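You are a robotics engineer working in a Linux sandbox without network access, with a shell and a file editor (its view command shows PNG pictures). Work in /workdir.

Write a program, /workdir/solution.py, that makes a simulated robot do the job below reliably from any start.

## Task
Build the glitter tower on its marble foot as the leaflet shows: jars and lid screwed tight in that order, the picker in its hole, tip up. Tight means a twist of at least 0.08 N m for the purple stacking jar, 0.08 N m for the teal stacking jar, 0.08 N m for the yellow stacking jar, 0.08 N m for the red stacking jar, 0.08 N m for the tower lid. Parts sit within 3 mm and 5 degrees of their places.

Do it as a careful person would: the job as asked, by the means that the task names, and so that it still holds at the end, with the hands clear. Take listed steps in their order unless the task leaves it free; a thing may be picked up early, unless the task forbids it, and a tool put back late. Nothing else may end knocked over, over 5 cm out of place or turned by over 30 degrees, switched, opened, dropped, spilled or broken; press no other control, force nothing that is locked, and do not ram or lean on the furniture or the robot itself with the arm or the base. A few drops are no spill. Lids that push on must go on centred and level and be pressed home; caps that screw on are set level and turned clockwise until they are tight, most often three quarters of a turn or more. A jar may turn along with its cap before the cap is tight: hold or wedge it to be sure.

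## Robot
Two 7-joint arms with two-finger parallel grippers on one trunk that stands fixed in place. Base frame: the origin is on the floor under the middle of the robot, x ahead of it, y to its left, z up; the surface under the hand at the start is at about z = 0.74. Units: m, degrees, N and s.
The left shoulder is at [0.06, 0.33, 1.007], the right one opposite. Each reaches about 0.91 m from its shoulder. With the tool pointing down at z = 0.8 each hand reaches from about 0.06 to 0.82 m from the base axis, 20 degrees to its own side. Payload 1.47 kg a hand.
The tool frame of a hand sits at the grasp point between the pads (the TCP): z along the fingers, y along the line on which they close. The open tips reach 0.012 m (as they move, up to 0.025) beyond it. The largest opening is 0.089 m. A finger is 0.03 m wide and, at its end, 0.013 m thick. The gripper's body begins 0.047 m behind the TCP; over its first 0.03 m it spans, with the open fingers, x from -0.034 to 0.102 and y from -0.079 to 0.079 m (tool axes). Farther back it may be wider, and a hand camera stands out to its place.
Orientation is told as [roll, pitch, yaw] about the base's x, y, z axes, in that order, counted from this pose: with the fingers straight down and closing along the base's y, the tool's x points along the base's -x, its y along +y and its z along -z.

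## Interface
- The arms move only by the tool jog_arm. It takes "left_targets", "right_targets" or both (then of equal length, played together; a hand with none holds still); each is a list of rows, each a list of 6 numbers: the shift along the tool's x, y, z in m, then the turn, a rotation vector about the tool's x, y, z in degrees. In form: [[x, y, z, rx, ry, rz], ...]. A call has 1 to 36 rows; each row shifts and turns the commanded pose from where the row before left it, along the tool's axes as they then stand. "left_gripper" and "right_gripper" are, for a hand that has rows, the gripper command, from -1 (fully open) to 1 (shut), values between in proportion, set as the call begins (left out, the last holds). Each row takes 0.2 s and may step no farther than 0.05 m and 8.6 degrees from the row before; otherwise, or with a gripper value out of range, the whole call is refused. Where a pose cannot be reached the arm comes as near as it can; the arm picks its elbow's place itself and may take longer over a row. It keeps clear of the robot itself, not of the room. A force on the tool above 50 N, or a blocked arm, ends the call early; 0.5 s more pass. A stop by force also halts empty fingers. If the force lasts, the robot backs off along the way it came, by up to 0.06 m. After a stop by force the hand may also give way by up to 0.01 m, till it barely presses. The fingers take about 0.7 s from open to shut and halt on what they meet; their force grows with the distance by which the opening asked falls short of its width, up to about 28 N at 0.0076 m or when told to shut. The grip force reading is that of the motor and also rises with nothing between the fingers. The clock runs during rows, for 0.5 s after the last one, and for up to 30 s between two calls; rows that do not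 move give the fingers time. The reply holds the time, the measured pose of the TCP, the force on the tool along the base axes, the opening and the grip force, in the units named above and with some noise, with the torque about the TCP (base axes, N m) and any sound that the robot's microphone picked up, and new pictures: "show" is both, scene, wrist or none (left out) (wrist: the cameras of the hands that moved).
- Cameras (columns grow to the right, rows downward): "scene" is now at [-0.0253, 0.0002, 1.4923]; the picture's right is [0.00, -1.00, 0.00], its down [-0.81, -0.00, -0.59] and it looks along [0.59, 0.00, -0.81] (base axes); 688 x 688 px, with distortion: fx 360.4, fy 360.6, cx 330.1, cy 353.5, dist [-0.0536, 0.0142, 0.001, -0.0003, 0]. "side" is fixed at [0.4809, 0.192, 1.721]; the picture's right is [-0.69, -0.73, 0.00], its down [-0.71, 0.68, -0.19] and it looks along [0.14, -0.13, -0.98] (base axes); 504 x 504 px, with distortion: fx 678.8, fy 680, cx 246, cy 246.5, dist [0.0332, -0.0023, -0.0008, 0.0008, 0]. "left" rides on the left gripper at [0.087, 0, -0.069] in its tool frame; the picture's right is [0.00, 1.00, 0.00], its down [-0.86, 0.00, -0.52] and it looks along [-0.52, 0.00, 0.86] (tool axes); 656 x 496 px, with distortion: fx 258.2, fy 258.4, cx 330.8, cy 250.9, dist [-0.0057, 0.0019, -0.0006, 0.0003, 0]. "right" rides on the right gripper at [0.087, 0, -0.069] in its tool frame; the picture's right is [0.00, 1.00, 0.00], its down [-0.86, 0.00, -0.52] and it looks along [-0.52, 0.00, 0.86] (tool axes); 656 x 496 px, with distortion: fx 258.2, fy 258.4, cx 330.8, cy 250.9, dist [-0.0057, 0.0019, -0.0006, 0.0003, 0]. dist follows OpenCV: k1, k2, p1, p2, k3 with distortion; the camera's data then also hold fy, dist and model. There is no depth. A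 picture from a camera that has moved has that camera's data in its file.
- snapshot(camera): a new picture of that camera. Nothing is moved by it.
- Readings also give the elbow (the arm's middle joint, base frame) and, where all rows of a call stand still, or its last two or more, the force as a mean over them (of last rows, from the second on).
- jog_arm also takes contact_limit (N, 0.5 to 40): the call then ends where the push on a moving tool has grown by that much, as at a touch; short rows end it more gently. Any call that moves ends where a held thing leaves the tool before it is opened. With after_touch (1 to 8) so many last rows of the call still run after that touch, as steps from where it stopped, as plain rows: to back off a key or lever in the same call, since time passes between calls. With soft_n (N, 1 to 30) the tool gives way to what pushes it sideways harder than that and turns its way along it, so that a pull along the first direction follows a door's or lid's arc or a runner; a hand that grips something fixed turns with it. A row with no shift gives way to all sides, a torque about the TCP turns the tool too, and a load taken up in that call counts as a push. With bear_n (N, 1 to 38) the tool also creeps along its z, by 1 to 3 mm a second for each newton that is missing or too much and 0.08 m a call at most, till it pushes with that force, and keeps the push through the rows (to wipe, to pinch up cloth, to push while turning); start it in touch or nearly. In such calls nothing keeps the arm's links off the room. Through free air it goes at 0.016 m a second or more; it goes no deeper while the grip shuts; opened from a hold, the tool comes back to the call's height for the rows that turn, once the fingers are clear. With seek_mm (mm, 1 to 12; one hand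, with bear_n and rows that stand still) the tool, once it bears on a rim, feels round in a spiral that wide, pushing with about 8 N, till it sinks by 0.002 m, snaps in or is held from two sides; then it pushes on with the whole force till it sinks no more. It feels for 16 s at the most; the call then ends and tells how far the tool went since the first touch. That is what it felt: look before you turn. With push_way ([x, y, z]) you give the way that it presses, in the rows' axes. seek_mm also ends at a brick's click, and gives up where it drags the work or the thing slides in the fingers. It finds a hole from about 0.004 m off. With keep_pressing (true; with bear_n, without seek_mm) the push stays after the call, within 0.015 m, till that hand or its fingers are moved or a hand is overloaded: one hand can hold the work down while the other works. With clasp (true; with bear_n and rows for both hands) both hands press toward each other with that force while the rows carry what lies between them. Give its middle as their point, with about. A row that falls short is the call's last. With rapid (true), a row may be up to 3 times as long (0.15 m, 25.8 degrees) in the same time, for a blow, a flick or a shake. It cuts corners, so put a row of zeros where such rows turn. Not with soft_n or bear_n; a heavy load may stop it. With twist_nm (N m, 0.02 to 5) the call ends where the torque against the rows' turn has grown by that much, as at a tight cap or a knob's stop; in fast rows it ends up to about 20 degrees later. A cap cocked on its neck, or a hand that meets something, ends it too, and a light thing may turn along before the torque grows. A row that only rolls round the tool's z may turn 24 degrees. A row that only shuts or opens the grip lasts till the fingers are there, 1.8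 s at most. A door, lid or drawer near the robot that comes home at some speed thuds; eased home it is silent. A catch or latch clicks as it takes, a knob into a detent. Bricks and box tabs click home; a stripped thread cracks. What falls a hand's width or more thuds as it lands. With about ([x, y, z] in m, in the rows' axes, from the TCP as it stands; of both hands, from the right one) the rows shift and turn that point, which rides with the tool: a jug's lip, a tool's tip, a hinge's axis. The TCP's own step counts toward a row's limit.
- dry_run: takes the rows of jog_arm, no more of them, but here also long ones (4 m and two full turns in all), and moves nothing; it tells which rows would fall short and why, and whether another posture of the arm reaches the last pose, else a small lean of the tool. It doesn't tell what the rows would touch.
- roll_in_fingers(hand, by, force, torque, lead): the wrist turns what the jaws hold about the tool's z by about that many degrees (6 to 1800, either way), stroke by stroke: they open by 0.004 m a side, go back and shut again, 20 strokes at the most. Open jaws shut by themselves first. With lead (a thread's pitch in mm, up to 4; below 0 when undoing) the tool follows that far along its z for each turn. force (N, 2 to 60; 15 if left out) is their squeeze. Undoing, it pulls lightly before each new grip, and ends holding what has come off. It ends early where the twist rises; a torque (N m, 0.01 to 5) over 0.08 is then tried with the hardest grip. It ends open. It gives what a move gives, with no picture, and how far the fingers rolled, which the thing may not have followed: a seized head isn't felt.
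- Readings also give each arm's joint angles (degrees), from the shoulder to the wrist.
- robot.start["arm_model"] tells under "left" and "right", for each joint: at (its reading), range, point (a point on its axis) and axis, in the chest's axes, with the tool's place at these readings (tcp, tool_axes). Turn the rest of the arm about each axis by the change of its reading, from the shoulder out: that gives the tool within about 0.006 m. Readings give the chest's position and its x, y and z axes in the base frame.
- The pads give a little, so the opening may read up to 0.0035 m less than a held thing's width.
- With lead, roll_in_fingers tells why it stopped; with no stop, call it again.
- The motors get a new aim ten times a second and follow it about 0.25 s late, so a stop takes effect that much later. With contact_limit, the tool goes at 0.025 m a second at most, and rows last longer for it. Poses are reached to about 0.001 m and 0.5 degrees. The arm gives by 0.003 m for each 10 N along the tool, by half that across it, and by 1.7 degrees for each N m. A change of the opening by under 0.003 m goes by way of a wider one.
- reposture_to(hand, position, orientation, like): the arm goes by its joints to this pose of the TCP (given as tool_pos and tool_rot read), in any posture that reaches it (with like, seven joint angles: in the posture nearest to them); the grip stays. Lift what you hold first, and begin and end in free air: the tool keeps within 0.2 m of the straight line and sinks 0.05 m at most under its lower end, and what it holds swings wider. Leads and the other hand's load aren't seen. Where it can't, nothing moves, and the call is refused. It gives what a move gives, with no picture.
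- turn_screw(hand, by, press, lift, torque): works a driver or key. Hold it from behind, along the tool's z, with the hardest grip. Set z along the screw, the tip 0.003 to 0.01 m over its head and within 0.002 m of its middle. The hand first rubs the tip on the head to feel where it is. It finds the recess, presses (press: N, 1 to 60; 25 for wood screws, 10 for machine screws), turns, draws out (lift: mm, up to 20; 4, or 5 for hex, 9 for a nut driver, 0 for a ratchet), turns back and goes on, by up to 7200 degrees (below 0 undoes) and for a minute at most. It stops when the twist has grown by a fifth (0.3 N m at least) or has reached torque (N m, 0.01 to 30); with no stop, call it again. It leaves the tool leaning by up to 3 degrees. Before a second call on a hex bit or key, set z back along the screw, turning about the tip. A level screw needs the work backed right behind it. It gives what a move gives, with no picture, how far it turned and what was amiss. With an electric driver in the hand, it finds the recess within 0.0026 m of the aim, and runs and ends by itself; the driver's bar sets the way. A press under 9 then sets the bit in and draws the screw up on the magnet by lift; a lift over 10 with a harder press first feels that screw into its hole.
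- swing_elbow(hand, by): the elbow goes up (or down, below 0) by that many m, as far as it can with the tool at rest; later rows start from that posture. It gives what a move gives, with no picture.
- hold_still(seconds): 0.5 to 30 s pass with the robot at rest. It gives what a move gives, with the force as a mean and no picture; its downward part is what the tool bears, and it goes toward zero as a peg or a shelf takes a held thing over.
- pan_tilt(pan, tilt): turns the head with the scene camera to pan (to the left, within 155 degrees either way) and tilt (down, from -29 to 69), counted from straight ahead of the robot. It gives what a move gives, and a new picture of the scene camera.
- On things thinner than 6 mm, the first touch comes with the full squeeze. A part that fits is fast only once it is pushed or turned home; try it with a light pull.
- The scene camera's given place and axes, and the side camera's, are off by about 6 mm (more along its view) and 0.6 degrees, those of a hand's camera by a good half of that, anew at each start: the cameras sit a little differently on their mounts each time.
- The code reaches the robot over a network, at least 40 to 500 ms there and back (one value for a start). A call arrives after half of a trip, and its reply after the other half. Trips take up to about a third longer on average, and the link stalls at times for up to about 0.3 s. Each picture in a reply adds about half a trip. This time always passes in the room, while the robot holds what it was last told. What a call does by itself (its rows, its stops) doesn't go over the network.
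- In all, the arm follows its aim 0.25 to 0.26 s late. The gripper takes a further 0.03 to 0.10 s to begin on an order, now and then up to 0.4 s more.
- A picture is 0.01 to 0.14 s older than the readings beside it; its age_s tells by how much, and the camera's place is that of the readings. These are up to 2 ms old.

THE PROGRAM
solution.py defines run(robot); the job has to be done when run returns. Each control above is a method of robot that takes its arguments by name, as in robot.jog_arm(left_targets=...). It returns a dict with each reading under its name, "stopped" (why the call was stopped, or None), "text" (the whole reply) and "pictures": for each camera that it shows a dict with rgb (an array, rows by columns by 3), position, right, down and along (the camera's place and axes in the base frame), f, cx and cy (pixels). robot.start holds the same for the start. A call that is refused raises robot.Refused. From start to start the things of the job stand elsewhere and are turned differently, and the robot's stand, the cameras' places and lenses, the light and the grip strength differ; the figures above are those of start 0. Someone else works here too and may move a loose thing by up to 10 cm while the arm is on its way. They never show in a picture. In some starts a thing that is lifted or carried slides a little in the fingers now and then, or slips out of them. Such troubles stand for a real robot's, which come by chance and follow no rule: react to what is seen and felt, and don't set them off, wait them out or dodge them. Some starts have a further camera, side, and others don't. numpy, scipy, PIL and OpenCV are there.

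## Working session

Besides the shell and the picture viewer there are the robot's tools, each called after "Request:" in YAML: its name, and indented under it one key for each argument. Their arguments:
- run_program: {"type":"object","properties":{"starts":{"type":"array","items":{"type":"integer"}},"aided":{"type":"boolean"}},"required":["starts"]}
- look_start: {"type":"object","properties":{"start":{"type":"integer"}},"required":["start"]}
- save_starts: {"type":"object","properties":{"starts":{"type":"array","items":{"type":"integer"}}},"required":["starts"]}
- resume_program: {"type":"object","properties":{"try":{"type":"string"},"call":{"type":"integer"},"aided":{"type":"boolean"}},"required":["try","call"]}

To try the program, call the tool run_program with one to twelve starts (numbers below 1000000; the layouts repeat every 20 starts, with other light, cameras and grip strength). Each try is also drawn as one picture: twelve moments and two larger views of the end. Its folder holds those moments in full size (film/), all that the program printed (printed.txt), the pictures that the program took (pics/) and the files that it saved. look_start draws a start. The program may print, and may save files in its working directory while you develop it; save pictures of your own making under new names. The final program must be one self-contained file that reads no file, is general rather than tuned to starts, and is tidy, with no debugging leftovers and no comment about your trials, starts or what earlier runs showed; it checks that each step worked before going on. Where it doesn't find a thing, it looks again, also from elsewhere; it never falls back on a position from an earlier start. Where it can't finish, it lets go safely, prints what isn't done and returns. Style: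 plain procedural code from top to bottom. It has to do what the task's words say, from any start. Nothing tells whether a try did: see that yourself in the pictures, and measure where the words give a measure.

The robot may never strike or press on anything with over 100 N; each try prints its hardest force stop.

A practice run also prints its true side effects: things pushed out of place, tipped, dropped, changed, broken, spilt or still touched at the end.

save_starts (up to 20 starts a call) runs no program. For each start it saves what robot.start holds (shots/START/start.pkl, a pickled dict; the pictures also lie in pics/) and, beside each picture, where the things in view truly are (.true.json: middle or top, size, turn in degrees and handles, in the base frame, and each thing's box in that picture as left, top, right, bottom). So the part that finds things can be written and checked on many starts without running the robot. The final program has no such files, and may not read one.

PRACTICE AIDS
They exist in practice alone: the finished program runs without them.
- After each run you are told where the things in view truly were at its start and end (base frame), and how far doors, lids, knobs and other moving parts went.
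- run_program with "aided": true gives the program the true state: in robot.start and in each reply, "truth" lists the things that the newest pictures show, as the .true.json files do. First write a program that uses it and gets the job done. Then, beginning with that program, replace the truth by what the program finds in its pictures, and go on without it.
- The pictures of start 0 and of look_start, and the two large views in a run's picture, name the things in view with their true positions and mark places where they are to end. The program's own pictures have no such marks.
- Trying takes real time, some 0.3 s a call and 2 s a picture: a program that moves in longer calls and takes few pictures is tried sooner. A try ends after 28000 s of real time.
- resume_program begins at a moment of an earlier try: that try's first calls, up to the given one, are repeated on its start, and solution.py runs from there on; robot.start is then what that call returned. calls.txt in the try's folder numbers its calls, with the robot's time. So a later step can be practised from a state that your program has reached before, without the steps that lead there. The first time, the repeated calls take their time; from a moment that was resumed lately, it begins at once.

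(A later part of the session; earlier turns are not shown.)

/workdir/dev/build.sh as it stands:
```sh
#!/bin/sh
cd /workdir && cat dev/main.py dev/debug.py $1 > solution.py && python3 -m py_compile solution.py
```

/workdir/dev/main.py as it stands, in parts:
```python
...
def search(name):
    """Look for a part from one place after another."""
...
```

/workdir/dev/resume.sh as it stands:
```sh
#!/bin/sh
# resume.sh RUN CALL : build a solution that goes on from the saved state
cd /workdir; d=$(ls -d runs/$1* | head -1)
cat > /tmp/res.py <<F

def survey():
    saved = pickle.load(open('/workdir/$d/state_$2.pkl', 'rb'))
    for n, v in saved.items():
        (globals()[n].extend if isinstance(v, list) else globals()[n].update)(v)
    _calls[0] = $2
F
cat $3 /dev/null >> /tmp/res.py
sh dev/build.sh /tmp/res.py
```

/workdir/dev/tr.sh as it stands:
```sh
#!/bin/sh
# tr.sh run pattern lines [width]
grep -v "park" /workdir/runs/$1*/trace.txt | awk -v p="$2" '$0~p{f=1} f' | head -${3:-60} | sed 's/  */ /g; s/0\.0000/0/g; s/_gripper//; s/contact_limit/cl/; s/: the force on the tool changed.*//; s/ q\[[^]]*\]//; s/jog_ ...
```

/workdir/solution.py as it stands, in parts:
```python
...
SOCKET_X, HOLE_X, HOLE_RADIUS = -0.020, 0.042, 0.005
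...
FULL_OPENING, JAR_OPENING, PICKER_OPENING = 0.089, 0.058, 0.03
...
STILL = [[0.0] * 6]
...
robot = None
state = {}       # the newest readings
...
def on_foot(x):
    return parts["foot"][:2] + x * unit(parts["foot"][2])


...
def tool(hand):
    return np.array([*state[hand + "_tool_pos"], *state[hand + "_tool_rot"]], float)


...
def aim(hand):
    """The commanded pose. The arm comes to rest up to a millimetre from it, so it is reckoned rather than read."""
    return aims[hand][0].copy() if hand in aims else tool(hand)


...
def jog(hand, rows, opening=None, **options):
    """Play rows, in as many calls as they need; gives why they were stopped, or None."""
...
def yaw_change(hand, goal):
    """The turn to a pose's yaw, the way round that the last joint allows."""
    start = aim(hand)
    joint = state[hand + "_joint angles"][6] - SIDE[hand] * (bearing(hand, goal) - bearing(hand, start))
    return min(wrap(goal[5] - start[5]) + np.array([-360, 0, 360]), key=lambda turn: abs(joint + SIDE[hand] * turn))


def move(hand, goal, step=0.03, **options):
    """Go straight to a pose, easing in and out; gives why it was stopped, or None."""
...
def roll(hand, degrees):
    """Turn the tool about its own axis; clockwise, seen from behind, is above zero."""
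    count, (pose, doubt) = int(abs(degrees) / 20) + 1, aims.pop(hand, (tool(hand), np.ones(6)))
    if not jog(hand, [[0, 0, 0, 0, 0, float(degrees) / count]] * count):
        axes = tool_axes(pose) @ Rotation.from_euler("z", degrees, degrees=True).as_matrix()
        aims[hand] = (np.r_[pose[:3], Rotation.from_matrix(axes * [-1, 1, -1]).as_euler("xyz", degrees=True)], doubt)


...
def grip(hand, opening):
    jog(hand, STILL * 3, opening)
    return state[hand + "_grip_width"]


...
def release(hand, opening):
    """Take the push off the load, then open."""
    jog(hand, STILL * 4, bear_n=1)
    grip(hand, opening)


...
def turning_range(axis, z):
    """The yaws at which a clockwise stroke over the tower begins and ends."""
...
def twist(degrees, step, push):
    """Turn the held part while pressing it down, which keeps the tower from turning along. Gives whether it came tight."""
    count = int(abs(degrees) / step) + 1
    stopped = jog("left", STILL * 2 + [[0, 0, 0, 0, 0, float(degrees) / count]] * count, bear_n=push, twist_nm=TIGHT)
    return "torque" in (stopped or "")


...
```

```bash
cd /workdir && grep -n "left the tool\|heard\|REFUSED" runs/020_*/trace.txt | sed 's/  */ /g; s/ q\[[^]]*\]//; s/ T\[[^]]*\]//; s/trace.txt//; s/runs\/020_//' | cut -c1-210; for s in 1 3 4 5 6 7 8 9 10 11; do echo -n "$s: takes "; grep -c "> take " runs/020_start$s/trace.txt; done | tr '\n' ' '; sh dev/tr.sh 020_start11 "> set_on black" 40 190
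```

```text
start1/:339: 229.8 #144 jog_ l n7 [0.7114,0.1395,0.8928] r[0.0,-0.2,-66.2] F[-0.6,0.0,0.0] w0.0 g22.5 !! heard: thud stopped in row 7 (left hand): the held thing left the tool; the commanded pose is now the mea
start3/:139: 102.9 #54 jog_ l n9 [0.6052,0.0499,0.8497] r[0.1,0.3,151.5] F[-0.1,-2.7,1.2] w0.0 g15.9 !! stopped in row 8 (left hand): the held thing left the tool; the commanded pose is now the measured one
start3/:320: 229.8 #139 jog_ l n13 [0.5866,0.0418,0.862] r[0.1,-0.1,-79.3] F[-0.5,-1.0,0.1] w0.0002 g17.3 !! stopped in row 12 (left hand): the held thing left the tool; the commanded pose is now the measured o
start6/:379: 312.5 #163 jog_ l n7 [0.7341,0.264,0.8916] r[-0.1,-0.1,-55.7] F[-0.3,0.5,-0.7] w0.0002 g19.7 !! heard: thud
start6/:380: 314.8 #164 jog_ l n8 [0.7338,0.2645,0.8911] r[-0.1,-0.1,-55.9] F[-0.7,-0.6,-0.9] w0.0002 g19.6 !! stopped in row 1 (left hand): the held thing left the tool; the commanded pose is now the measured 
start6/:415: 342.3 #179 jog_ l n7 [0.734,0.2642,0.8926] r[0.2,-0.2,-65.0] F[0.1,-0.2,-0.4] w0.0 g22.8 !! heard: thud stopped in row 7 (left hand): the held thing left the tool; the commanded pose is now the mea
start7/:297: 192.7 #128 jog_ l n7 [0.5357,0.2138,0.8917] r[0.1,0.1,-63.7] F[-0.8,0.3,-0.1] w0.0 g22.5 !! heard: thud stopped in row 7 (left hand): the held thing left the tool; the commanded pose is now the mea
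1: takes 6 3: takes 5 4: takes 4 5: takes 18 6: takes 11 7: takes 7 8: takes 8 9: takes 9 10: takes 7 11: takes 13  103.2 #55 > set_on black [-0.0001 -0 0.0343]
 103.2 #56 l n3 [0.5399,0.1318,0.8487] r[0.1,0.0,152.5] F[-0.6,0.0,-0.4] w0.0398 g19.7 
 104.9 #57 l n4 [0.6504,0.1419,0.8502] r[0.1,-0.2,162.1] F[0.2,-0.2,-0.7] w0.0398 g20.6 
 106.4 #58 l n1 [0.6512,0.14,0.8466] r[0.0,-0.1,162.0] F[1.0,1.1,-0.7] w0.0398 g19.6 
 107.3 #59 snap {'camera': 'left'}
 107.3 #59 TRUE black stacking jar [0.652, 0.14, 0.829] 0 -41.0
 107.3 #59 = fit_round {..} black [0.6510 0.1401 0.8123] 0.8123 0.5500 -> ([0.6509 0.1400 -0],0.0005)
 107.3 #59 = offset_in_hand {..} black [-0.0001 -0 0.0343] -> [-0.0003 0.0001 0.0343]
 107.3 #59 = fit_foot {..} [0.6760 0.1360 3] 0.0090 -> [0.6728 0.1374 3]
 107.3 #59 = find_axis {..} -> True
 107.3 #60 l n4 [0.6523,0.1383,0.8] r[0.0,-0.1,162.0] F[-0.5,-0.2,0.0] w0.0398 g19.7 
 109.9 #61 snap {'camera': 'left'}
 109.9 #61 TRUE black stacking jar [0.653, 0.138, 0.782] 0 -41.0
 109.9 #61 = fit_foot {..} [0.6728 0.1374 6] -> [0.6717 0.1375 6]
 109.9 #61 > feel_in [0.6532 0.1390 0.8013 0 0 162] 0.0400 0.0020 0.7903 0.7823 6
 109.9 #62 l n1 [0.6534,0.1382,0.8004] r[0.0,-0.1,162.0] F[0.2,-0.8,-0.7] w0.0398 g19.7 
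 111.2 #63 l n16 [0.6526,0.1393,0.794] r[0.0,-0.1,162.0] F[-0.6,0.3,-0.1] w0.0398 g20.1 {'cl': 6} !! stopped in row 7 (left hand)
 113.3 #64 l n1 [0.653,0.1389,0.7997] r[0.0,-0.1,162.0] F[-1.1,0.0,-0.1] w0.0398 g20.1 
 114.2 #65 l n1 [0.6548,0.1379,0.8008] r[0.0,-0.1,162.0] F[-0.2,0.5,-0.2] w0.0398 g19.8 
 115.2 #66 l n16 [0.6564,0.1375,0.7962] r[-0.1,0.2,162.1] F[-0.2,0.1,0.6] w0.0398 g19.4 {'cl': 6} !! stopped in row 11 (left hand)
 118.0 #67 l n1 [0.6549,0.1387,0.7997] r[-0.1,0.1,162.0] F[0.4,0.3,-0.7] w0.0398 g19.7 
 118.9 #68 l n1 [0.6519,0.1391,0.801] r[-0.1,0.2,162.1] F[0.1,-0.2,-2.1] w0.0398 g19.4 
 119.8 #69 l n16 [0.6518,0.1393,0.7872] r[-0.1,0.1,162.0] F[0.6,1.0,0.9] w0.0398 g19.9 {'cl': 6} !! stopped in row 15 (left hand)
 123.4 #69 < feel_in True
 123.4 #69 < set_on 0.0343
 123.4 #70 l n4 [0.6518,0.1393,0.7872] r[-0.1,0.2,162.0] F[-0.7,0.4,1.4] w0.0398 g20.3 {'bear_n': 1}
 124.9 #71 l n3 [0.6516,0.1392,0.786] r[-0.1,0.2,162.6] F[0.1,0.2,-0.2] w0.0577 g0.0 {'left': -0.3}
 126.4 #72 l n3 [0.6544,0.139,0.8519] r[0.1,-0.1,162.5] F[-0.2,0.4,-0.4] w0.0577 g0.1 
 127.9 #73 l n1 [0.6521,0.14,0.8537] r[0.1,-0.1,162.5] F[0.8,0.7,-1.3] w0.0577 g0.1 
 128.8 #74 snap {'camera': 'left'}
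 128.8 #74 TRUE black stacking jar [0.652, 0.139, 0.769] 0 -40.0
 128.8 #74 = fit_round {..} black [0.6529 0.1390] 0.7530 0.5500 -> ([0.6522 0.1391 -0],0.0003)
 128.8 #74 = find_axis {..} -> True
 128.8 #74 < add_level None
 128.8 #74 > add_level purple
 128.8 #74 = grasp_pose left purple (0) 1 -> ([0.5651 0.2376 0.7690 0 0 165],0.0297)
 128.8 #74 > take left purple [0.5651 0.2376 0.7690 0 0 165]
 128.8 #75 l n5 [0.5638,0.2394,0.848] r[0.1,0.0,164.4] F[0.2,-0.7,0.1] w0.0577 g0.1 {'left': -0.3}
 130.9 #76 l n2 [0.5647,0.2385,0.814] r[0.0,0.2,164.4] F[0.2,-0.5,0.1] w0.0577 g0.0 
 132.3 #77 snap {'camera': 'left'}
```

```bash
cd /workdir && sh dev/tr.sh 020_start11 "> set_on purple" 44 190; sh dev/tr.sh 020_start5 "> set_on purple" 36 190
```

```text
 139.1 #82 > set_on purple [-0 0 0.0290]
 139.1 #83 l n3 [0.5632,0.2377,0.8519] r[-0.1,0.1,164.9] F[-0.1,0.2,-0.9] w0.0392 g19.7 
 140.9 #84 l n7 [0.5656,0.2361,0.85] r[0.1,0.0,-60.4] F[0.0,-0.3,-0.1] w0.0392 g19.8 
 143.1 #85 l n5 [0.6527,0.14,0.8645] r[0.4,0.1,-67.7] F[0.2,0.4,-0.6] w0.0392 g19.8 
 144.9 #86 snap {'camera': 'left'}
 144.9 #86 TRUE purple stacking jar [0.653, 0.14, 0.847] 0 -12.0
 144.9 #86 = fit_round {..} purple [0.6529 0.1401 0.8355] 0.8355 0.5500 -> ([0.6506 0.1439 0],-0.0004)
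 144.9 #86 = offset_in_hand {..} purple [-0 0 0.0290] -> [-0 -0.0005 0.0324]
 144.9 #86 = fit_round {..} black [0.6522 0.1391] 0.7530 0.5500 -> ([0.6524 0.1386 0],0.0002)
 144.9 #86 = find_axis {..} -> True
 144.9 #87 l n4 [0.6525,0.1382,0.8206] r[0.4,0.1,-67.7] F[-0.3,-0.8,-0.8] w0.0392 g19.3 
 146.8 #87 > feel_in [0.6529 0.1389 0.8224 0 0 292] 0.0400 0.0015 0.8168 0.8094 3
 146.8 #88 l n1 [0.6523,0.1382,0.822] r[0.4,0.1,-67.7] F[0.4,0.0,-1.2] w0.0392 g19.7 
 147.7 #89 l n11 [0.6523,0.1385,0.8172] r[0.3,0.2,-67.7] F[-0.9,0.1,-0.1] w0.0392 g19.8 {'cl': 3} !! stopped in row 7 (left hand)
 149.8 #90 l n1 [0.652,0.1383,0.822] r[-0.2,0.0,-67.7] F[-0.7,1.2,0.7] w0.0392 g20.0 
 150.7 #91 l n1 [0.6519,0.1394,0.8222] r[-0.3,-0.1,-67.7] F[-0.2,0.3,-0.8] w0.0392 g20.0 
 151.6 #92 l n11 [0.6524,0.1393,0.817] r[-0.2,-0.1,-67.7] F[0.0,0.4,0.8] w0.0392 g19.3 {'cl': 3} !! stopped in row 6 (left hand)
 153.6 #93 l n1 [0.652,0.1395,0.8229] r[-0.3,0.0,-67.7] F[0.4,0.3,-1.2] w0.0392 g19.3 
 154.5 #94 l n1 [0.6524,0.1385,0.823] r[-0.1,0.2,-68.0] F[-0.1,2.5,0.1] w0.0392 g19.6 
 155.4 #95 l n11 [0.6525,0.1381,0.8226] r[0.0,0.5,-68.1] F[-1.1,1.6,0.3] w0.0392 g18.8 {'cl': 3} !! stopped in row 3 (left hand)
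 156.7 #96 l n1 [0.6529,0.1376,0.8221] r[0.0,0.6,-68.1] F[-1.3,1.9,0.3] w0.0392 g19.5 
 157.6 #97 l n1 [0.6537,0.1373,0.8221] r[-0.3,0.6,-68.2] F[-3.7,0.7,0.0] w0.0392 g19.2 
 158.5 #98 l n11 [0.654,0.1378,0.8172] r[0.0,0.2,-68.2] F[-0.3,-0.5,-0.9] w0.0392 g19.5 {'cl': 3} !! stopped in row 7 (left hand)
 160.7 #99 l n1 [0.6542,0.1381,0.8219] r[-0.3,0.3,-68.1] F[-1.8,-1.2,-1.6] w0.0392 g20.2 
 161.6 #100 l n1 [0.6523,0.1385,0.8221] r[0.2,0.1,-68.1] F[0.9,-0.5,0.0] w0.0392 g19.4 
 162.5 #101 l n11 [0.6521,0.1385,0.817] r[0.1,0.0,-68.1] F[0.1,-0.4,1.0] w0.0392 g19.6 {'cl': 3} !! stopped in row 7 (left hand)
 164.6 #102 l n1 [0.652,0.1378,0.8215] r[0.1,0.1,-68.1] F[0.2,0.2,-0.5] w0.0392 g19.7 
 165.4 #103 l n1 [0.6522,0.1399,0.8236] r[0.2,-0.4,-68.2] F[1.4,-2.3,-1.4] w0.0392 g19.6 
 166.3 #104 l n11 [0.6523,0.1397,0.8171] r[0.1,0.0,-68.1] F[0.3,-1.3,-0.3] w0.0392 g19.9 {'cl': 3} !! stopped in row 7 (left hand)
 168.4 #105 l n1 [0.6509,0.1402,0.8209] r[0.2,-0.1,-68.1] F[0.8,-1.7,-1.7] w0.0392 g19.5 
 169.3 #106 l n1 [0.6534,0.1384,0.8204] r[-0.1,0.6,-67.9] F[-2.6,2.2,0.1] w0.0392 g19.8 
 170.2 #107 l n10 [0.6537,0.1376,0.8172] r[-0.1,0.8,-67.9] F[-1.3,1.3,-0.2] w0.0392 g19.9 {'cl': 3} !! stopped in row 5 (left hand)
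 172.0 #108 l n1 [0.6546,0.1337,0.8204] r[0.1,-0.3,-67.8] F[-1.6,2.2,-0.8] w0.0392 g18.7 
 172.9 #108 < feel_in False
 172.9 #108 < set_on None
 172.9 #108 > put_down left purple [-0 0 0.0290]
 172.9 #108 = free_spot left [0.6546 0.1337 0.8204 0.1000 -0.3000 -68] -> [0.5600 0.0400]
 172.9 #109 l n1 [0.6558,0.1324,0.8513] r[0.2,-0.8,-67.8] F[-0.7,0.3,-0.3] w0.0392 g19.9 
 174.1 #110 l n7 [0.6551,0.1325,0.8529] r[0.6,0.5,156.8] F[0.2,0.4,-0.7] w0.0392 g19.7 
 176.1 #111 l n5 [0.5617,0.0403,0.85] r[0.2,-0.2,144.8] F[0.5,-0.1,-0.5] w0.0392 g20.0 
 177.8 #112 l n3 [0.564,0.038,0.8018] r[-0.2,0.9,144.8] F[-2.8,1.7,22.5] w0.0392 g19.9 
 179.1 #113 l n31 [0.5648,0.0375,0.8005] r[-0.2,1.1,144.8] F[-0.2,0.0,1.9] w0.0392 g19.3 {'cl': 3} !! stopped in row 5 (left hand)
 180.9 #114 l n3 [0.5651,0.0375,0.7993] r[-0.2,1.1,144.8] F[-0.9,-0.1,0.6] w0.0584 g0.2 {'left': -0.3}
 182.4 #115 l n2 [0.5659,0.0372,0.849] r[-0.2,1.1,144.8] F[0.4,-0.2,-0.9] w0.0584 g0.0 
 175.1 #103 > set_on purple [-0 0 0.0286]
 175.1 #104 l n3 [0.5069,0.0032,0.8498] r[0.0,0.1,-161.4] F[0.8,-0.3,-0.7] w0.0393 g27.5 
 177.0 #105 l n4 [0.5063,0.0032,0.8508] r[0.1,0.2,-86.3] F[0.3,-0.2,0.5] w0.0393 g28.0 
 178.6 #106 l n11 [0.6946,0.2721,0.862] r[0.0,0.1,-55.3] F[-0.2,0.4,-0.2] w0.0393 g27.0 
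 181.6 #107 snap {'camera': 'left'}
 181.6 #107 TRUE purple stacking jar [0.695, 0.271, 0.849] 0 -105.0
 181.6 #107 = fit_round {..} purple [0.6946 0.2721 0.8334] 0.8334 0.5500 -> ([0.6934 0.2723 0],0.0002)
 181.6 #107 = offset_in_hand {..} purple [-0 0 0.0286] -> [0.0008 -0.0009 0.0286]
 181.6 #107 = fit_round {..} black [0.6949 0.2714] 0.7530 0.5500 -> ([0.6941 0.2713 -0],-0.0002)
 181.6 #107 = find_axis {..} -> True
 181.6 #108 l n4 [0.6953,0.2709,0.8179] r[0.0,0.1,-55.4] F[-0.5,0.0,-0.6] w0.0393 g27.6 
 183.6 #108 > feel_in [0.6953 0.2711 0.8186 0 0 305] 0.0400 0.0015 0.8130 0.8056 3
 183.6 #109 l n11 [0.695,0.271,0.8139] r[0.0,0.1,-55.4] F[-0.8,-0.3,0.4] w0.0393 g27.5 {'cl': 3} !! stopped in row 6 (left hand)
 185.6 #110 l n1 [0.6949,0.2712,0.8193] r[0.1,0.1,-55.4] F[0.1,0.4,-0.6] w0.0393 g27.7 
 186.6 #111 l n1 [0.6947,0.2725,0.8191] r[0.1,0.1,-55.4] F[-0.7,0.3,-0.1] w0.0393 g28.0 
 187.6 #112 l n11 [0.6944,0.2723,0.8125] r[0.1,0.1,-55.4] F[0.3,-0.8,-0.2] w0.0393 g28.0 {'cl': 3} !! stopped in row 8 (left hand)
 190.0 #112 < feel_in True
 190.0 #112 < set_on 0.0286
 190.0 #112 > screw_down purple 0.0286
 190.0 #113 l n21 [0.6943,0.2714,0.8102] r[0.1,0.0,34.9] F[-2.2,-0.1,6.1] w0.0393 g28.0 {'bear_n': 6, 'twist_nm': 0.11}
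 195.0 #114 l n4 [0.6942,0.2715,0.8103] r[0.1,0.0,34.7] F[-0.2,-0.6,-0.4] w0.0393 g27.6 {'bear_n': 1}
 196.6 #115 l n3 [0.6941,0.2715,0.8102] r[0.1,0.0,34.7] F[-0.2,0.0,0.2] w0.0585 g0.0 {'left': -0.3}
 198.1 #116 l n14 [0.6937,0.2713,0.8101] r[0.0,0.0,-55.1] F[0.0,-0.7,-0.6] w0.0585 g0.0 
 201.8 #117 l n1 [0.6938,0.2712,0.81] r[0.0,0.0,-55.1] F[0.3,-0.4,0.5] w0.0585 g0.1 
 202.8 #118 l n3 [0.6938,0.2717,0.8113] r[0.0,0.0,-55.1] F[0.1,-0.3,2.8] w0.0396 g28.0 {'left': 1.0}
 204.5 #119 l n21 [0.6948,0.2714,0.8088] r[-0.2,0.1,37.7] F[-0.2,-0.3,0.9] w0.0396 g28.0 {'bear_n': 20, 'twist_nm': 0.11} !! stopped in row 21 (left hand): the torque grew by the amount aske
 209.7 #120 l n13 [0.6957,0.2714,0.8086] r[-0.1,-0.1,37.3] F[-3.3,0.2,3.1] w0.0396 g27.7 {'bear_n': 20, 'twist_nm': 0.11} !! stopped in row 4 (left hand): the torque grew by the amount asked
 211.3 #120 < screw_down True
 211.3 #121 l n4 [0.6958,0.2715,0.8088] r[0.0,0.0,37.3] F[-2.6,0.8,-0.3] w0.0396 g27.4 {'bear_n': 1}
 212.8 #122 l n3 [0.6962,0.2716,0.8094] r[0.0,0.0,37.3] F[0.2,0.4,0.5] w0.0581 g0.0 {'left': -0.3}
 214.4 #123 l n2 [0.6962,0.2733,0.8654] r[-0.1,0.0,37.4] F[0.9,-0.1,1.1] w0.0581 g0.0 
 215.7 #124 l n1 [0.6932,0.2709,0.8807] r[0.0,0.0,37.3] F[0.0,-0.1,-0.2] w0.0581 g0.2 
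 216.8 #125 snap {'camera': 'left'}
 216.8 #125 TRUE marble foot [0.715, 0.271, 0.751] 0 -1.0
 216.8 #125 TRUE black stacking jar [0.696, 0.272, 0.769] 0 63.0
 216.8 #125 TRUE purple stacking jar [0.696, 0.272, 0.795] 0 76.0
```

```bash
cd /workdir && sh dev/tr.sh 020_start5 "> set_on teal" 24 170; cat > dev/touch.py <<'E'
import re,glob,sys
for f in sorted(glob.glob('/workdir/runs/%s*/trace.txt'%sys.argv[1])):
    L=open(f).read().split('\n'); out=[]
    for i,l in enumerate(L):
        mm=re.search(r'> feel_in \[(\S+) (\S+) (\S+) .*\] 0.0400 0.0015 (\S+)',l)
        if not mm: continue
        rim=float(mm.group(4))+.0006; t=[]; j=i
        while '< feel_in' not in L[j]:
            if 'contact_limit' in L[j]: z=float(re.search(r'\[\S+?,\S+?,(\S+?)\]',L[j]).group(1)); t.append('%.1f'%(1000*(z-rim)))
            j+=1
        s=''
        if 'True' in L[j]:
            k=next(k for k in range(j,j+6) if 'twist_nm' in L[k]); s=' s%.1f'%(1000*(z-float(re.search(r'\[\S+?,\S+?,(\S+?)\]',L[k]).group(1))))
            n=0
            while '< screw_down' not in L[k]:
                n+='twist_nm' in L[k]; k+=1
            s+=' n%d'%n
        out.append(','.join(t)+s)
    print(f.split('/')[-2][4:],' | '.join(out[:7]))
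E
python3 dev/touch.py 020; python3 dev/touch.py 019_start2
```

```text
 229.8 #134 > set_on teal [-0.0002 0 0.0296]
 229.8 #135 l n4 [0.5893,0.0666,0.8674] r[-0.1,0.0,148.4] F[0.1,-0.4,-0.5] w0.0392 g27.8 
 231.9 #136 l n7 [0.5893,0.0672,0.8651] r[0.3,-0.1,-76.5] F[0.3,-0.4,-0.2] w0.0392 g28.3 
 234.0 #137 l n8 [0.6966,0.2717,0.8904] r[-0.1,0.1,-55.3] F[-0.4,-0.2,-0.5] w0.0392 g28.2 
 236.4 #138 snap {'camera': 'left'}
 236.4 #138 TRUE teal stacking jar [0.697, 0.27, 0.866] 0 -22.0
 236.4 #138 = fit_round {..} teal [0.6967 0.2715 0.8608] 0.8608 0.5500 -> None
 236.4 #138 = fit_round {..} teal [0.6967 0.2715 0.8578] 0.8578 0.5500 -> ([0.6924 0.2776 0],-0.0012)
 236.4 #138 = offset_in_hand {..} teal [-0.0002 0 0.0296] -> [-0.0002 0.0001 0.0391]
 236.4 #138 = fit_round {..} purple [0.6962 0.2719] 0.7792 0.5500 -> ([0.6961 0.2718 -0],0.0001)
 236.4 #138 = find_axis {..} -> True
 236.4 #139 l n3 [0.6969,0.2709,0.8558] r[0.2,-0.1,-55.4] F[0.3,0.5,-0.6] w0.0392 g28.4 
 238.3 #139 > feel_in [0.6959 0.2719 0.8553 0 0 305] 0.0400 0.0015 0.8497 0.8423 3
 238.3 #140 l n1 [0.6967,0.2719,0.8554] r[0.2,-0.1,-55.3] F[-0.6,0.0,0.4] w0.0392 g27.9 
 239.3 #141 l n11 [0.6952,0.2721,0.8498] r[0.2,-0.1,-55.3] F[-0.1,1.0,0.7] w0.0392 g28.4 {'cl': 3} !! stopped in row 7 (left hand)
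 241.4 #142 l n1 [0.6957,0.2721,0.8552] r[0.1,0.0,-55.3] F[-0.6,-0.2,-1.8] w0.0392 g28.0 
 242.4 #143 l n1 [0.6944,0.2736,0.8547] r[0.2,-0.2,-55.4] F[0.8,-0.7,-1.3] w0.0392 g28.0 
 243.4 #144 l n11 [0.6948,0.2734,0.8501] r[0.2,-0.1,-55.3] F[1.0,-0.2,0.2] w0.0392 g27.8 {'cl': 3} !! stopped in row 6 (left hand)
 245.4 #145 l n1 [0.6946,0.2735,0.8549] r[0.2,-0.1,-55.3] F[0.0,0.1,-0.8] w0.0392 g28.0 
 246.4 #146 l n1 [0.6961,0.2715,0.855] r[0.0,0.4,-55.3] F[-2.0,2.0,-0.2] w0.0392 g27.7 
 247.3 #147 l n11 [0.6956,0.2713,0.8505] r[0.1,0.4,-55.3] F[-0.3,1.0,-0.1] w0.0392 g28.2 {'cl': 3} !! stopped in row 7 (left hand)
 249.5 #148 l n1 [0.6964,0.2712,0.8541] r[-0.3,0.3,-55.3] F[-1.9,1.5,-3.1] w0.0392 g28.1 
 250.5 #149 l n1 [0.6967,0.272,0.8548] r[-0.4,0.1,-55.4] F[-2.4,0.4,-1.2] w0.0392 g27.6 
 251.4 #150 l n11 [0.6964,0.2726,0.8504] r[-0.4,0.1,-55.3] F[-1.0,-0.6,-0.8] w0.0392 g27.7 {'cl': 3} !! stopped in row 6 (left hand)
start1 -1.5 s2.6 n3 | -3.4 s2.1 n3
start10 -1.6 s2.4 n3 | -2.6 s2.6 n3 | -3.0 s2.2 n3 | 0.1,-0.1,-1.2 s2.4 n3 | -1.1 s2.3 n3
start11 -0.2,-0.4,5.2,-0.2,-0.4,-0.3,-0.2
start3 
start4 
start5 0.3,-1.1 s2.3 n3 | -0.5,-0.2,0.2,0.1,-0.1,-0.3,0.4
start6 -0.2,-1.0 s2.6 n3 | -0.8 s1.8 n3 | -1.6 s2.2 n3 | -1.4 s2.3 n3 | -1.4 s2.4 n3
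start7 -1.4 s2.4 n3 | -2.4 s2.4 n3 | -2.9 s2.3 n3 | -2.5 s2.3 n3 | -1.3 s2.3 n3
start8 -1.6 s2.5 n3 | -1.4 s2.3 n3 | -1.5 s2.3 n3 | -1.1 s2.5 n3 | -1.3 s2.1 n3
start9 -1.1 s2.3 n3 | -1.2 s2.7 n3 | -1.4 s2.0 n3 | 0.2,-1.1 s2.6 n3 | -0.0,-1.2 s2.5 n5
start2 -1.4 s2.5 n3 | -1.0 s2.5 n3 | -1.1 s2.3 n3 | -1.2 s2.3 n3 | -1.0 s2.6 n3
```

```bash
cd /workdir && for s in 7 10 1; do echo start $s; grep -A8 "> set_on\|< take \[" runs/020_start$s/trace.txt | grep "offset_in_hand\|TRUE.*0\.[89][0-9]*\] \|jog_" | sed 's/  */ /g; s/ q\[[^]]*\]//; s/ T\[[^]]*\]//; s/ F\[[^]]*\]//' | grep -B2 offset_in | grep -v "^--" | cut -c1-130 | paste - - - | sed 's/jog_ l n[0-9]* //; s/ r\[[^]]*\]//; s/stacking jar//; s/= offset_in_hand {..}//; s/[0-9.]* #[0-9]* //g' | cut -c1-220; done; sh dev/tr.sh 020_start9 "> screw_down lid" 24 200
```

```text
start 7
start 10
start 1
 [0.6535,0.2832,0.8498] w0.0396 g28.0 	 TRUE black  [0.654, 0.284, 0.831] 0 -108.0	  black [-0.0002 -0.0000 0.0351] -> [0.0005 -0.0009 0.0351]
 375.6 #237 > screw_down lid 0.0280
 375.6 #238 l n21 [0.5731,0.0762,0.9141] r[-0.2,-0.4,13.6] F[-1.7,0.0,5.1] w0.0395 g27.2 {'bear_n': 6, 'twist_nm': 0.11}
 380.5 #239 l n4 [0.5724,0.0771,0.9146] r[-0.3,-0.4,13.5] F[0.1,-1.3,2.4] w0.0395 g26.6 {'bear_n': 1}
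 381.9 #240 l n3 [0.5723,0.0771,0.9142] r[0.2,0.0,13.5] F[-0.5,-0.3,1.2] w0.0576 g0.1 {'left': -0.3}
 383.4 #241 l n14 [0.5727,0.0772,0.9136] r[0.1,0.1,-76.2] F[-1.0,-0.3,0.3] w0.0576 g0.0 
 386.8 #242 l n1 [0.5732,0.0755,0.9132] r[0.1,0.2,-76.5] F[-0.2,0.6,-0.3] w0.0576 g0.1 
 387.6 #243 l n3 [0.573,0.0756,0.9131] r[0.1,-0.3,-76.4] F[-0.4,0.2,0.3] w0.0395 g27.0 {'left': 1.0}
 389.0 #244 l n21 [0.5746,0.0739,0.9083] r[-0.3,0.0,54.6] F[-0.1,0.4,0.6] w0.0395 g25.7 {'bear_n': 20, 'twist_nm': 0.11} !! stopped in row 20 (left hand): the torque grew by the amount asked; the comm
 393.5 #245 l n13 [0.5769,0.0739,0.9077] r[-0.2,-0.5,30.2] F[-3.9,4.3,20.1] w0.0395 g26.4 {'bear_n': 20, 'twist_nm': 0.11}
 399.1 #246 l n4 [0.5753,0.0743,0.9081] r[-0.5,-0.6,30.0] F[-0.2,1.8,3.2] w0.0395 g26.0 {'bear_n': 1}
 400.5 #247 l n3 [0.5749,0.0739,0.9077] r[-0.3,-0.1,30.0] F[0.7,-0.3,0.2] w0.0584 g0.1 {'left': -0.3}
 402.0 #248 l n13 [0.5748,0.0736,0.9077] r[0.1,-0.3,-76.6] F[-0.3,-0.2,-0.1] w0.0584 g0.1 
 405.3 #249 l n1 [0.5728,0.0752,0.9084] r[0.1,-0.4,-76.8] F[0.0,-0.4,-0.1] w0.0584 g0.0 
 406.1 #250 l n3 [0.5727,0.0752,0.9082] r[0.1,-0.3,-76.7] F[-0.4,-0.9,0.5] w0.0401 g26.8 {'left': 1.0}
 407.7 #251 l n21 [0.575,0.0735,0.9073] r[0.5,-0.4,-103.9] F[-1.2,0.1,0.8] w0.0401 g26.9 {'bear_n': 20, 'twist_nm': 0.11} !! stopped in row 5 (left hand): the torque grew by the amount asked; the comm
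 409.4 #252 l n13 [0.5761,0.0731,0.9074] r[0.5,-0.4,-109.5] F[-0.5,0.2,2.6] w0.0404 g27.6 {'bear_n': 20, 'twist_nm': 0.11} !! stopped in row 5 (left hand): the torque grew by the amount asked; the com
 411.4 #252 < screw_down True
 411.4 #253 l n4 [0.577,0.073,0.9073] r[0.4,-0.4,-109.5] F[-1.0,-0.2,0.5] w0.0404 g26.6 {'bear_n': 1}
 412.8 #254 l n3 [0.577,0.0731,0.9081] r[0.5,-0.4,-109.5] F[1.5,0.7,-0.5] w0.0582 g0.1 {'left': -0.3}
 414.4 #255 l n2 [0.5765,0.0729,0.9527] r[0.4,-0.4,-109.5] F[-0.2,0.3,-0.9] w0.0582 g0.0 
 415.4 #256 l n1 [0.5721,0.0744,0.9686] r[0.2,0.0,-109.5] F[0.0,0.4,-0.1] w0.0582 g0.1 
 416.4 #257 snap {'camera': 'left'}
 416.4 #257 TRUE marble foot [0.591, 0.069, 0.751] 0 -20.0
 416.4 #257 TRUE black stacking jar [0.571, 0.076, 0.769] 0 -45.0
```

```bash
cd /workdir && cat > dev/slide.py <<'E'
import re,glob,sys
for f in sorted(glob.glob('/workdir/runs/%s*/trace.txt'%sys.argv[1])):
    z=None;T={};out=[]
    for l in open(f):
        a=re.search(r'jog_ l n\d+ \[\S+?,\S+?,(\S+?)\]',l)
        if a: z=float(a.group(1))
        a=re.search(r'TRUE (\w+) \S+ ?\S* \[\S+, \S+, (\S+)\] (\S+)',l)
        if a: T['lid' if a.group(1)=='tower' else a.group(1)]=(float(a.group(2)),a.group(3))
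        a=re.search(r'offset_in_hand {..} (\w+) \[\S+ \S+ (\S+)\] -> (.*)',l)
        if a:
            n=a.group(1); est=a.group(3).strip('[]').split()[-1]
            out.append('%s %.1f/%s/%.1f%s'%(n[:2],1000*float(a.group(2)),est if est=='None' else '%.1f'%(1000*float(est)),1000*(z-T[n][0]+(.007 if n=='lid' else .016)),'' if T[n][1]=='0' else ' t'+T[n][1]))
    print(f.split('/')[-2][4:],' | '.join(out[:9]))
E
python3 dev/slide.py 020; sh dev/tr.sh 020_start6 "> set_on lid" 36 170 | grep -v "fit_round"
```

```text
start1 bl 35.1/35.1/34.8 | pu 29.4/31.2/30.5 | te 29.1/30.9/29.3
start10 bl 33.5/33.5/34.0 | pu 27.5/27.5/27.3 | te 27.0/28.6/26.9 | ye 30.3/31.9/30.2 | re 30.5/30.5/30.5 | li 28.9/28.9/28.8
start11 bl 34.3/34.3/33.6 | pu 29.0/32.4/33.5
start3 bl 36.5/36.5/36.6 | bl 36.5/36.5/36.5 | bl 34.0/34.0/33.8
start4 
start5 bl 35.2/35.2/34.8 | pu 28.6/28.6/29.0 | te 29.6/39.1/40.4
start6 bl 34.8/34.8/35.9 | pu 30.1/30.1/28.9 | te 29.3/31.2/32.9 | ye 29.1/29.3/28.9 | re 28.5/28.5/28.1 | li 25.5/25.5/25.6
start7 bl 34.2/34.2/33.8 | bl 34.2/34.2/34.1 | pu 29.0/29.0/29.2 | te 29.2/30.4/29.3 | ye 29.2/30.7/28.7 | re 29.8/31.0/29.3 | li 27.4/27.4/27.5
start8 bl 35.7/35.7/35.6 | pu 27.9/27.9/27.0 | te 30.4/30.4/30.3 | ye 32.8/32.8/31.8 | re 27.8/27.8/28.1 t1 | li 26.8/26.8/26.4
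start9 bl 35.1/35.1/35.4 | bl 35.1/35.1/35.9 | pu 29.1/29.1/29.5 | te 29.7/29.7/28.9 | ye 29.3/29.3/29.6 | re 27.2/27.2/27.7 | li 28.0/28.0/28.1
 480.1 #250 > set_on lid [-0.0004 0 0.0255]
 480.1 #251 l n6 [0.6532,0.2166,0.9442] r[-0.1,-0.1,164.4] F[0.1,-0.5,0.1] w0.0396 g28.1 
 483.0 #252 l n7 [0.6512,0.2184,0.9445] r[0.2,-0.1,-61.1] F[0.5,-0.9,-1.2] w0.0396 g28.0 
 485.4 #253 l n6 [0.6365,0.0543,0.9656] r[0.1,-0.1,-75.5] F[-0.5,-0.1,0.1] w0.0396 g27.3 
 487.5 #254 snap {'camera': 'left'}
 487.5 #254 TRUE tower lid [0.637, 0.054, 0.947] 0 69.0
 487.5 #254 = offset_in_hand {..} lid [-0.0004 0 0.0255] -> [0.0001 -0.0007 0.0255]
 487.5 #254 = find_axis {..} -> True
 487.5 #255 l n4 [0.638,0.0546,0.9202] r[0.1,-0.1,-75.5] F[-0.3,-0.1,-0.1] w0.0396 g27.4 
 489.9 #255 > feel_in [0.6381 0.0543 0.9203 0 0 284] 0.0400 0.0015 0.9147 0.9073 3
 489.9 #256 l n11 [0.6377,0.0548,0.9139] r[0.1,-0.1,-75.5] F[-0.5,-0.6,0.8] w0.0396 g27.7 {'cl': 3} !! stopped in row 8 (left hand)
 492.4 #256 < feel_in True
 492.4 #256 < set_on 0.0255
 492.4 #256 > screw_down lid 0.0255
 492.4 #257 l n21 [0.6382,0.0546,0.9115] r[-0.2,-0.2,14.5] F[-1.6,0.3,6.0] w0.0396 g27.9 {'bear_n': 6, 'twist_nm': 0.11}
 497.5 #258 l n4 [0.6381,0.0547,0.9116] r[-0.2,-0.2,14.4] F[-1.2,0.8,0.3] w0.0396 g28.3 {'bear_n': 1}
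 499.2 #259 l n3 [0.638,0.0547,0.9116] r[-0.2,-0.2,14.4] F[0.6,0.5,-0.6] w0.0575 g0.2 {'left': -0.3}
 500.9 #260 l n14 [0.6381,0.0551,0.9113] r[0.1,-0.3,-75.5] F[1.0,0.0,-0.6] w0.0575 g0.1 
 504.6 #261 l n1 [0.6376,0.0545,0.9116] r[0.2,0.2,-75.5] F[0.1,-0.4,-0.3] w0.0575 g0.1 
 505.7 #262 l n3 [0.6376,0.0546,0.9121] r[-0.3,0.2,-75.5] F[1.2,0.1,0.5] w0.0396 g28.2 {'left': 1.0}
 507.5 #263 l n21 [0.6396,0.0534,0.908] r[0.3,0.1,-140.3] F[-1.6,0.2,0.9] w0.0396 g27.0 {'bear_n': 20, 'twist_nm': 0.11} !! stopped in row 8 (left hand): the torque grew 
 510.0 #264 l n13 [0.6429,0.0535,0.9078] r[0.6,1.1,-151.3] F[-1.1,-0.5,2.8] w0.0403 g27.6 {'bear_n': 20, 'twist_nm': 0.11} !! stopped in row 8 (left hand): the torque gre
 513.0 #264 < screw_down True
 513.0 #265 l n4 [0.6425,0.0535,0.9078] r[0.7,1.2,-151.3] F[0.1,0.0,0.8] w0.0403 g28.0 {'bear_n': 1}
 514.7 #266 l n3 [0.6428,0.0533,0.9087] r[0.7,1.2,-151.3] F[0.5,0.5,0.2] w0.0576 g0.1 {'left': -0.3}
 516.4 #267 l n2 [0.6439,0.0537,0.9525] r[0.7,1.2,-151.3] F[0.6,0.4,-0.9] w0.0576 g0.0 
 517.7 #268 l n1 [0.6385,0.0552,0.9676] r[0.1,-0.1,-151.4] F[0.7,-0.3,-0.2] w0.0576 g0.2 
 519.0 #269 snap {'camera': 'left'}
 519.0 #269 TRUE black stacking jar [0.637, 0.056, 0.769] 0 -176.0
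 519.0 #269 TRUE purple stacking jar [0.637, 0.056, 0.795] 0 64.0
 519.0 #269 TRUE teal stacking jar [0.637, 0.056, 0.821] 0 113.0
 519.0 #269 TRUE yellow stacking jar [0.637, 0.056, 0.848] 0 33.0
 519.0 #269 TRUE red stacking jar [0.637, 0.056, 0.874] 0 178.0
 519.0 #269 TRUE tower lid [0.637, 0.056, 0.893] 0 81.0
```

```bash
cd /workdir && ls runs/020_start6/state_*; cat > dev/x1.py <<'E'

def tr():
    T = robot.snapshot(camera="scene")["truth"]; T = T['things'] if isinstance(T, dict) else T
    T = {x['name'].split()[0]: x for x in T}
    return ' '.join('%s:%s' % (n[:2], T[n]['yaw']) for n in ('black', 'red', 'tower') if n in T) + ' ' + str(T['tower']['centre']) + ' t%s' % T['tower']['tilt']
def P(tag, truth=True):
    print(tag, np.round(tool('left')[:3] * 1000, 1), np.round(tool('left')[3:], 1), 'F', state['left_contact_force'], 'T', state['left_torque'], 'w', state['left_grip_width'], (state['stopped'] or '')[:30], tr() if truth else '')
def regrip(first, axis, dz=0):
    release("left", JAR_OPENING)
    roll("left", -yaw_change("left", [*axis, 0, 0, 0, first]))
    move("left", [*axis, aim("left")[2] + dz, 0, 0, first])
    grip("left", 0)
def build():
    axis = on_foot(SOCKET_X); axis = np.array([.6377, .0548])
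    P('start')
    first, last = turning_range(axis, tool('left')[2]); print(first, last)
    for k in range(3):
        twist(first - last, 15, 6); P('stroke')
        regrip(first, axis); P('regrip', False)
    for k in range(4):
        jog('left', [[0, 0, 0.00075, 0, 0, 0]] * 2 + STILL * 3); P('push', False)
    for k in range(8):
        jog('left', [[0, 0, 0, 0, 0, 2.5]] * 2 + STILL * 4); P('turn')
    state.update(robot.hold_still(seconds=2)); P('hold', False)
    for k in range(2):
        jog('left', [[0, 0, -0.0015, 0, 0, 0]] * 2 + STILL * 3); P('unpush', False)
    grip('left', JAR_OPENING); P('open')
E
sh dev/resume.sh 020_start6 $(ls runs/020_start6/state_* | sed 's/.*_//; s/.pkl//' | sort -n | tail -2 | head -1) dev/x1.py; tail -45 solution.py | head -8
```

```text
runs/020_start6/state_124.pkl
runs/020_start6/state_152.pkl
runs/020_start6/state_213.pkl
runs/020_start6/state_241.pkl
runs/020_start6/state_269.pkl
runs/020_start6/state_30.pkl
runs/020_start6/state_73.pkl
runs/020_start6/state_94.pkl
for _n in ('survey search take bring_near bring_foot_near set_on screw_down add_level stand_picker park take_picker hand_over insert_picker put_down feel_in let_go check_tower unscrew set_upright').split():
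    if _n in globals(): globals()[_n] = _trace(globals()[_n])
for _n in 'fit_round fit_foot find_axis grasp_pose free_spot picker_at offset_in_hand find_hole'.split():
    if _n in globals(): globals()[_n] = _result(globals()[_n])
for _n in 'observe calibrate'.split(): globals()[_n] = _mute(globals()[_n])
_run = run
def run(r):
    t = _time.time(); c = _time.process_time()
```

Request:
resume_program:
  try: "020_start6"
  call: 256
  aided: true

```text
start 6: the program ran to its end; ended at 563 s after 47 calls; force stops 1, the hardest at 57 N; side effects: none; picture: runs/021_start6/film.png
truly, at the start (base frame, m): marble foot middle [0.632, 0.073, 0.751], turned 110.0 degrees; black stacking jar middle [0.671, -0.054, 0.756], turned -149.0 degrees; gem picker middle [0.548, -0.123, 0.758], turned -116.0 degrees; purple stacking jar middle [0.512, 0.012, 0.756], turned 101.0 degrees; teal stacking jar middle [0.442, 0.05, 0.756], turned 154.0 degrees; yellow stacking jar middle [0.818, 0.195, 0.756], turned -79.0 degrees; red stacking jar middle [0.727, 0.17, 0.756], turned -124.0 degrees; tower lid middle [0.795, 0.119, 0.747], turned -57.0 degrees; picker rest middle [0.539, -0.119, 0.749], turned -116.0 degrees; glitter tower leaflet middle [0.813, -0.138, 0.873], turned -135.0 degrees
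truly, at the end (base frame, m): marble foot middle [0.566, 0.007, 0.751], turned 110.0 degrees; black stacking jar middle [0.61, 0.175, 0.76], turned -83.0 degrees; gem picker middle [0.548, -0.123, 0.758], turned -116.0 degrees; purple stacking jar middle [0.636, 0.178, 0.76], turned 97.0 degrees; teal stacking jar middle [0.442, 0.05, 0.756], turned 154.0 degrees; yellow stacking jar middle [0.736, 0.265, 0.756], turned -65.0 degrees; red stacking jar middle [0.727, 0.17, 0.756], turned -124.0 degrees; tower lid middle [0.651, 0.229, 0.747], turned -54.0 degrees; picker rest middle [0.539, -0.119, 0.749], turned -116.0 degrees; glitter tower leaflet middle [0.813, -0.138, 0.873], turned -135.0 degrees; tiger nail tip middle [0.875, 0.341, 0.771], turned -135.0 degrees; leopard nail tip middle [0.9, 0.366, 0.771], turned -135.0 degrees; snake nail tip middle [0.925, 0.39, 0.771], turned -135.0 degrees; tip holder middle [0.925, 0.39, 0.75], turned -135.0 degrees
 4.9] T [-0.06, -0.05, 0.01] w 0.0003  bl:-83.0 re:-124.0 to:-54.0 [0.651, 0.229, 0.747] t0
regrip [637.4  55.5 765. ] [  0.    0.1 -75.7] F [-0.6, 0.1, -0.1] T [0.01, 0.01, -0.03] w 0.0001  
stroke [637.5  53.3 764.3] [-0.1 -0.1 14.3] F [-1.3, -2.2, 6.6] T [-0.04, 0.06, 0.06] w 0.0001  bl:-83.0 re:-124.0 to:-54.0 [0.651, 0.229, 0.747] t0
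regrip [638.3  54.6 764.5] [  0.1  -0.3 -75.5] F [-0.6, 0.2, 0.2] T [-0.02, 0.01, 0.0] w 0.0  
push [638.5  54.6 764.4] [  0.1  -0.2 -75.5] F [0.5, 1.4, 2.8] T [0.05, -0.04, -0.02] w 0.0  
push [638.4  54.6 764.4] [  0.3  -0.3 -75.6] F [0.6, -1.2, 5.4] T [0.08, 0.0, 0.03] w 0.0  
push [638.4  54.6 764.4] [  0.3  -0.3 -75.6] F [1.0, -0.4, 6.2] T [0.07, 0.02, 0.01] w 0.0  
push [638.5  54.5 764.3] [  0.1  -0.2 -75.5] F [-3.3, -0.2, 9.5] T [0.12, 0.11, 0.03] w 0.0  
turn [638.6  54.2 764.3] [  0.2   0.  -80.3] F [-0.6, -0.3, 7.7] T [0.01, 0.07, 0.05] w 0.0  bl:-83.0 re:-124.0 to:-54.0 [0.651, 0.229, 0.747] t0
turn [638.7  54.2 764.3] [  0.   -0.1 -85.5] F [-1.1, -0.2, 8.4] T [0.09, 0.01, 0.06] w 0.0  bl:-83.0 re:-124.0 to:-54.0 [0.651, 0.229, 0.747] t0
turn [638.5  53.8 764.3] [  0.2  -0.1 -90.6] F [-1.7, 0.3, 9.3] T [0.06, 0.02, 0.05] w 0.0  bl:-83.0 re:-124.0 to:-54.0 [0.651, 0.229, 0.747] t0
turn [639.   53.8 764.3] [ -0.1  -0.1 -95.6] F [-2.8, -1.0, 8.8] T [0.05, 0.05, 0.07] w 0.0  bl:-83.0 re:-124.0 to:-54.0 [0.651, 0.229, 0.747] t0
turn [639.   53.9 764.3] [ 2.000e-01 -1.000e-01 -1.003e+02] F [-2.0, -1.2, 8.4] T [0.08, 0.08, 0.06] w 0.0  bl:-83.0 re:-124.0 to:-54.0 [0.651, 0.229, 0.747] t0
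turn [638.7  53.9 764.3] [ 3.000e-01 -1.000e-01 -1.055e+02] F [-1.4, -1.1, 9.5] T [0.05, 0.09, 0.09] w 0.0  bl:-83.0 re:-124.0 to:-54.0 [0.651, 0.229, 0.747] t0
turn [638.9  53.9 764.3] [   0.3    0.  -110.5] F [-1.3, -1.5, 7.9] T [0.04, 0.02, 0.05] w 0.0  bl:-83.0 re:-124.0 to:-54.0 [0.651, 0.229, 0.747] t0
turn [638.8  54.  764.3] [   0.2    0.  -115.6] F [-2.1, -0.5, 9.5] T [0.02, 0.07, 0.04] w 0.0  bl:-83.0 re:-124.0 to:-54.0 [0.651, 0.229, 0.747] t0
hold [638.8  54.  764.3] [   0.2    0.  -115.6] F [-1.7, 0.0, 10.1] T [0.02, 0.05, 0.05] w 0.0  
unpush [638.8  54.  764.3] [   0.2    0.  -115.7] F [1.0, -2.0, 4.6] T [-0.01, 0.01, -0.01] w 0.0  
unpush [637.6  54.9 764.2] [ 0.000e+00 -1.000e-01 -1.156e+02] F [-0.3, -0.1, 0.8] T [-0.01, 0.0, 0.0] w 0.0  
open [638.   54.7 765. ] [ 0.000e+00 -1.000e-01 -1.156e+02] F [0.7, -0.6, 0.3] T [-0.02, -0.01, 0.0] w 0.058  bl:-83.0 re:-124.0 to:-54.0 [0.651, 0.229, 0.747] t0
cpu 107 1 built 5
```

```bash
cd /workdir && grep -n "> screw_down lid" -B2 runs/020_start10/trace.txt | cut -c1-150; ls runs/020_start10/state_* | tr '\n' ' '; grep -n "find_axis\|fit_round.*red" runs/020_start10/trace.txt | tail -5 | cut -c1-160; sed -i 's/; axis = np.array(\[.6377, .0548\])//' dev/x1.py;  sh dev/resume.sh 020_start10 $(ls runs/020_start10/state_* | sed 's/.*_//; s/.pkl//' | sort -n | tail -2 | head -1) dev/x1.py
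```

```text
460- 343.9 #210     < feel_in True
461- 343.9 #210   < set_on 0.0289
462: 343.9 #210   > screw_down lid 0.0289
runs/020_start10/state_100.pkl runs/020_start10/state_131.pkl runs/020_start10/state_160.pkl runs/020_start10/state_195.pkl runs/020_start10/state_223.pkl runs/020_start10/state_30.pkl runs/020_start10/state_45.pkl runs/020_start10/state_72.pkl 423: 321.9 #195   = fit_round {..} red [0.6739 0.1581] 0.8578 0.5500 -> ([0.6739 0.1581 0.0000],0.0001)
424: 321.9 #195   = find_axis {..} -> True
455: 339.7 #208     = fit_round {..} red [0.6739 0.1581] 0.8578 0.5500 -> ([0.6740 0.1578 -0.0000],0.0002)
456: 339.7 #208     = find_axis {..} -> True
486: 369.3 #223   = find_axis {..} -> True
```

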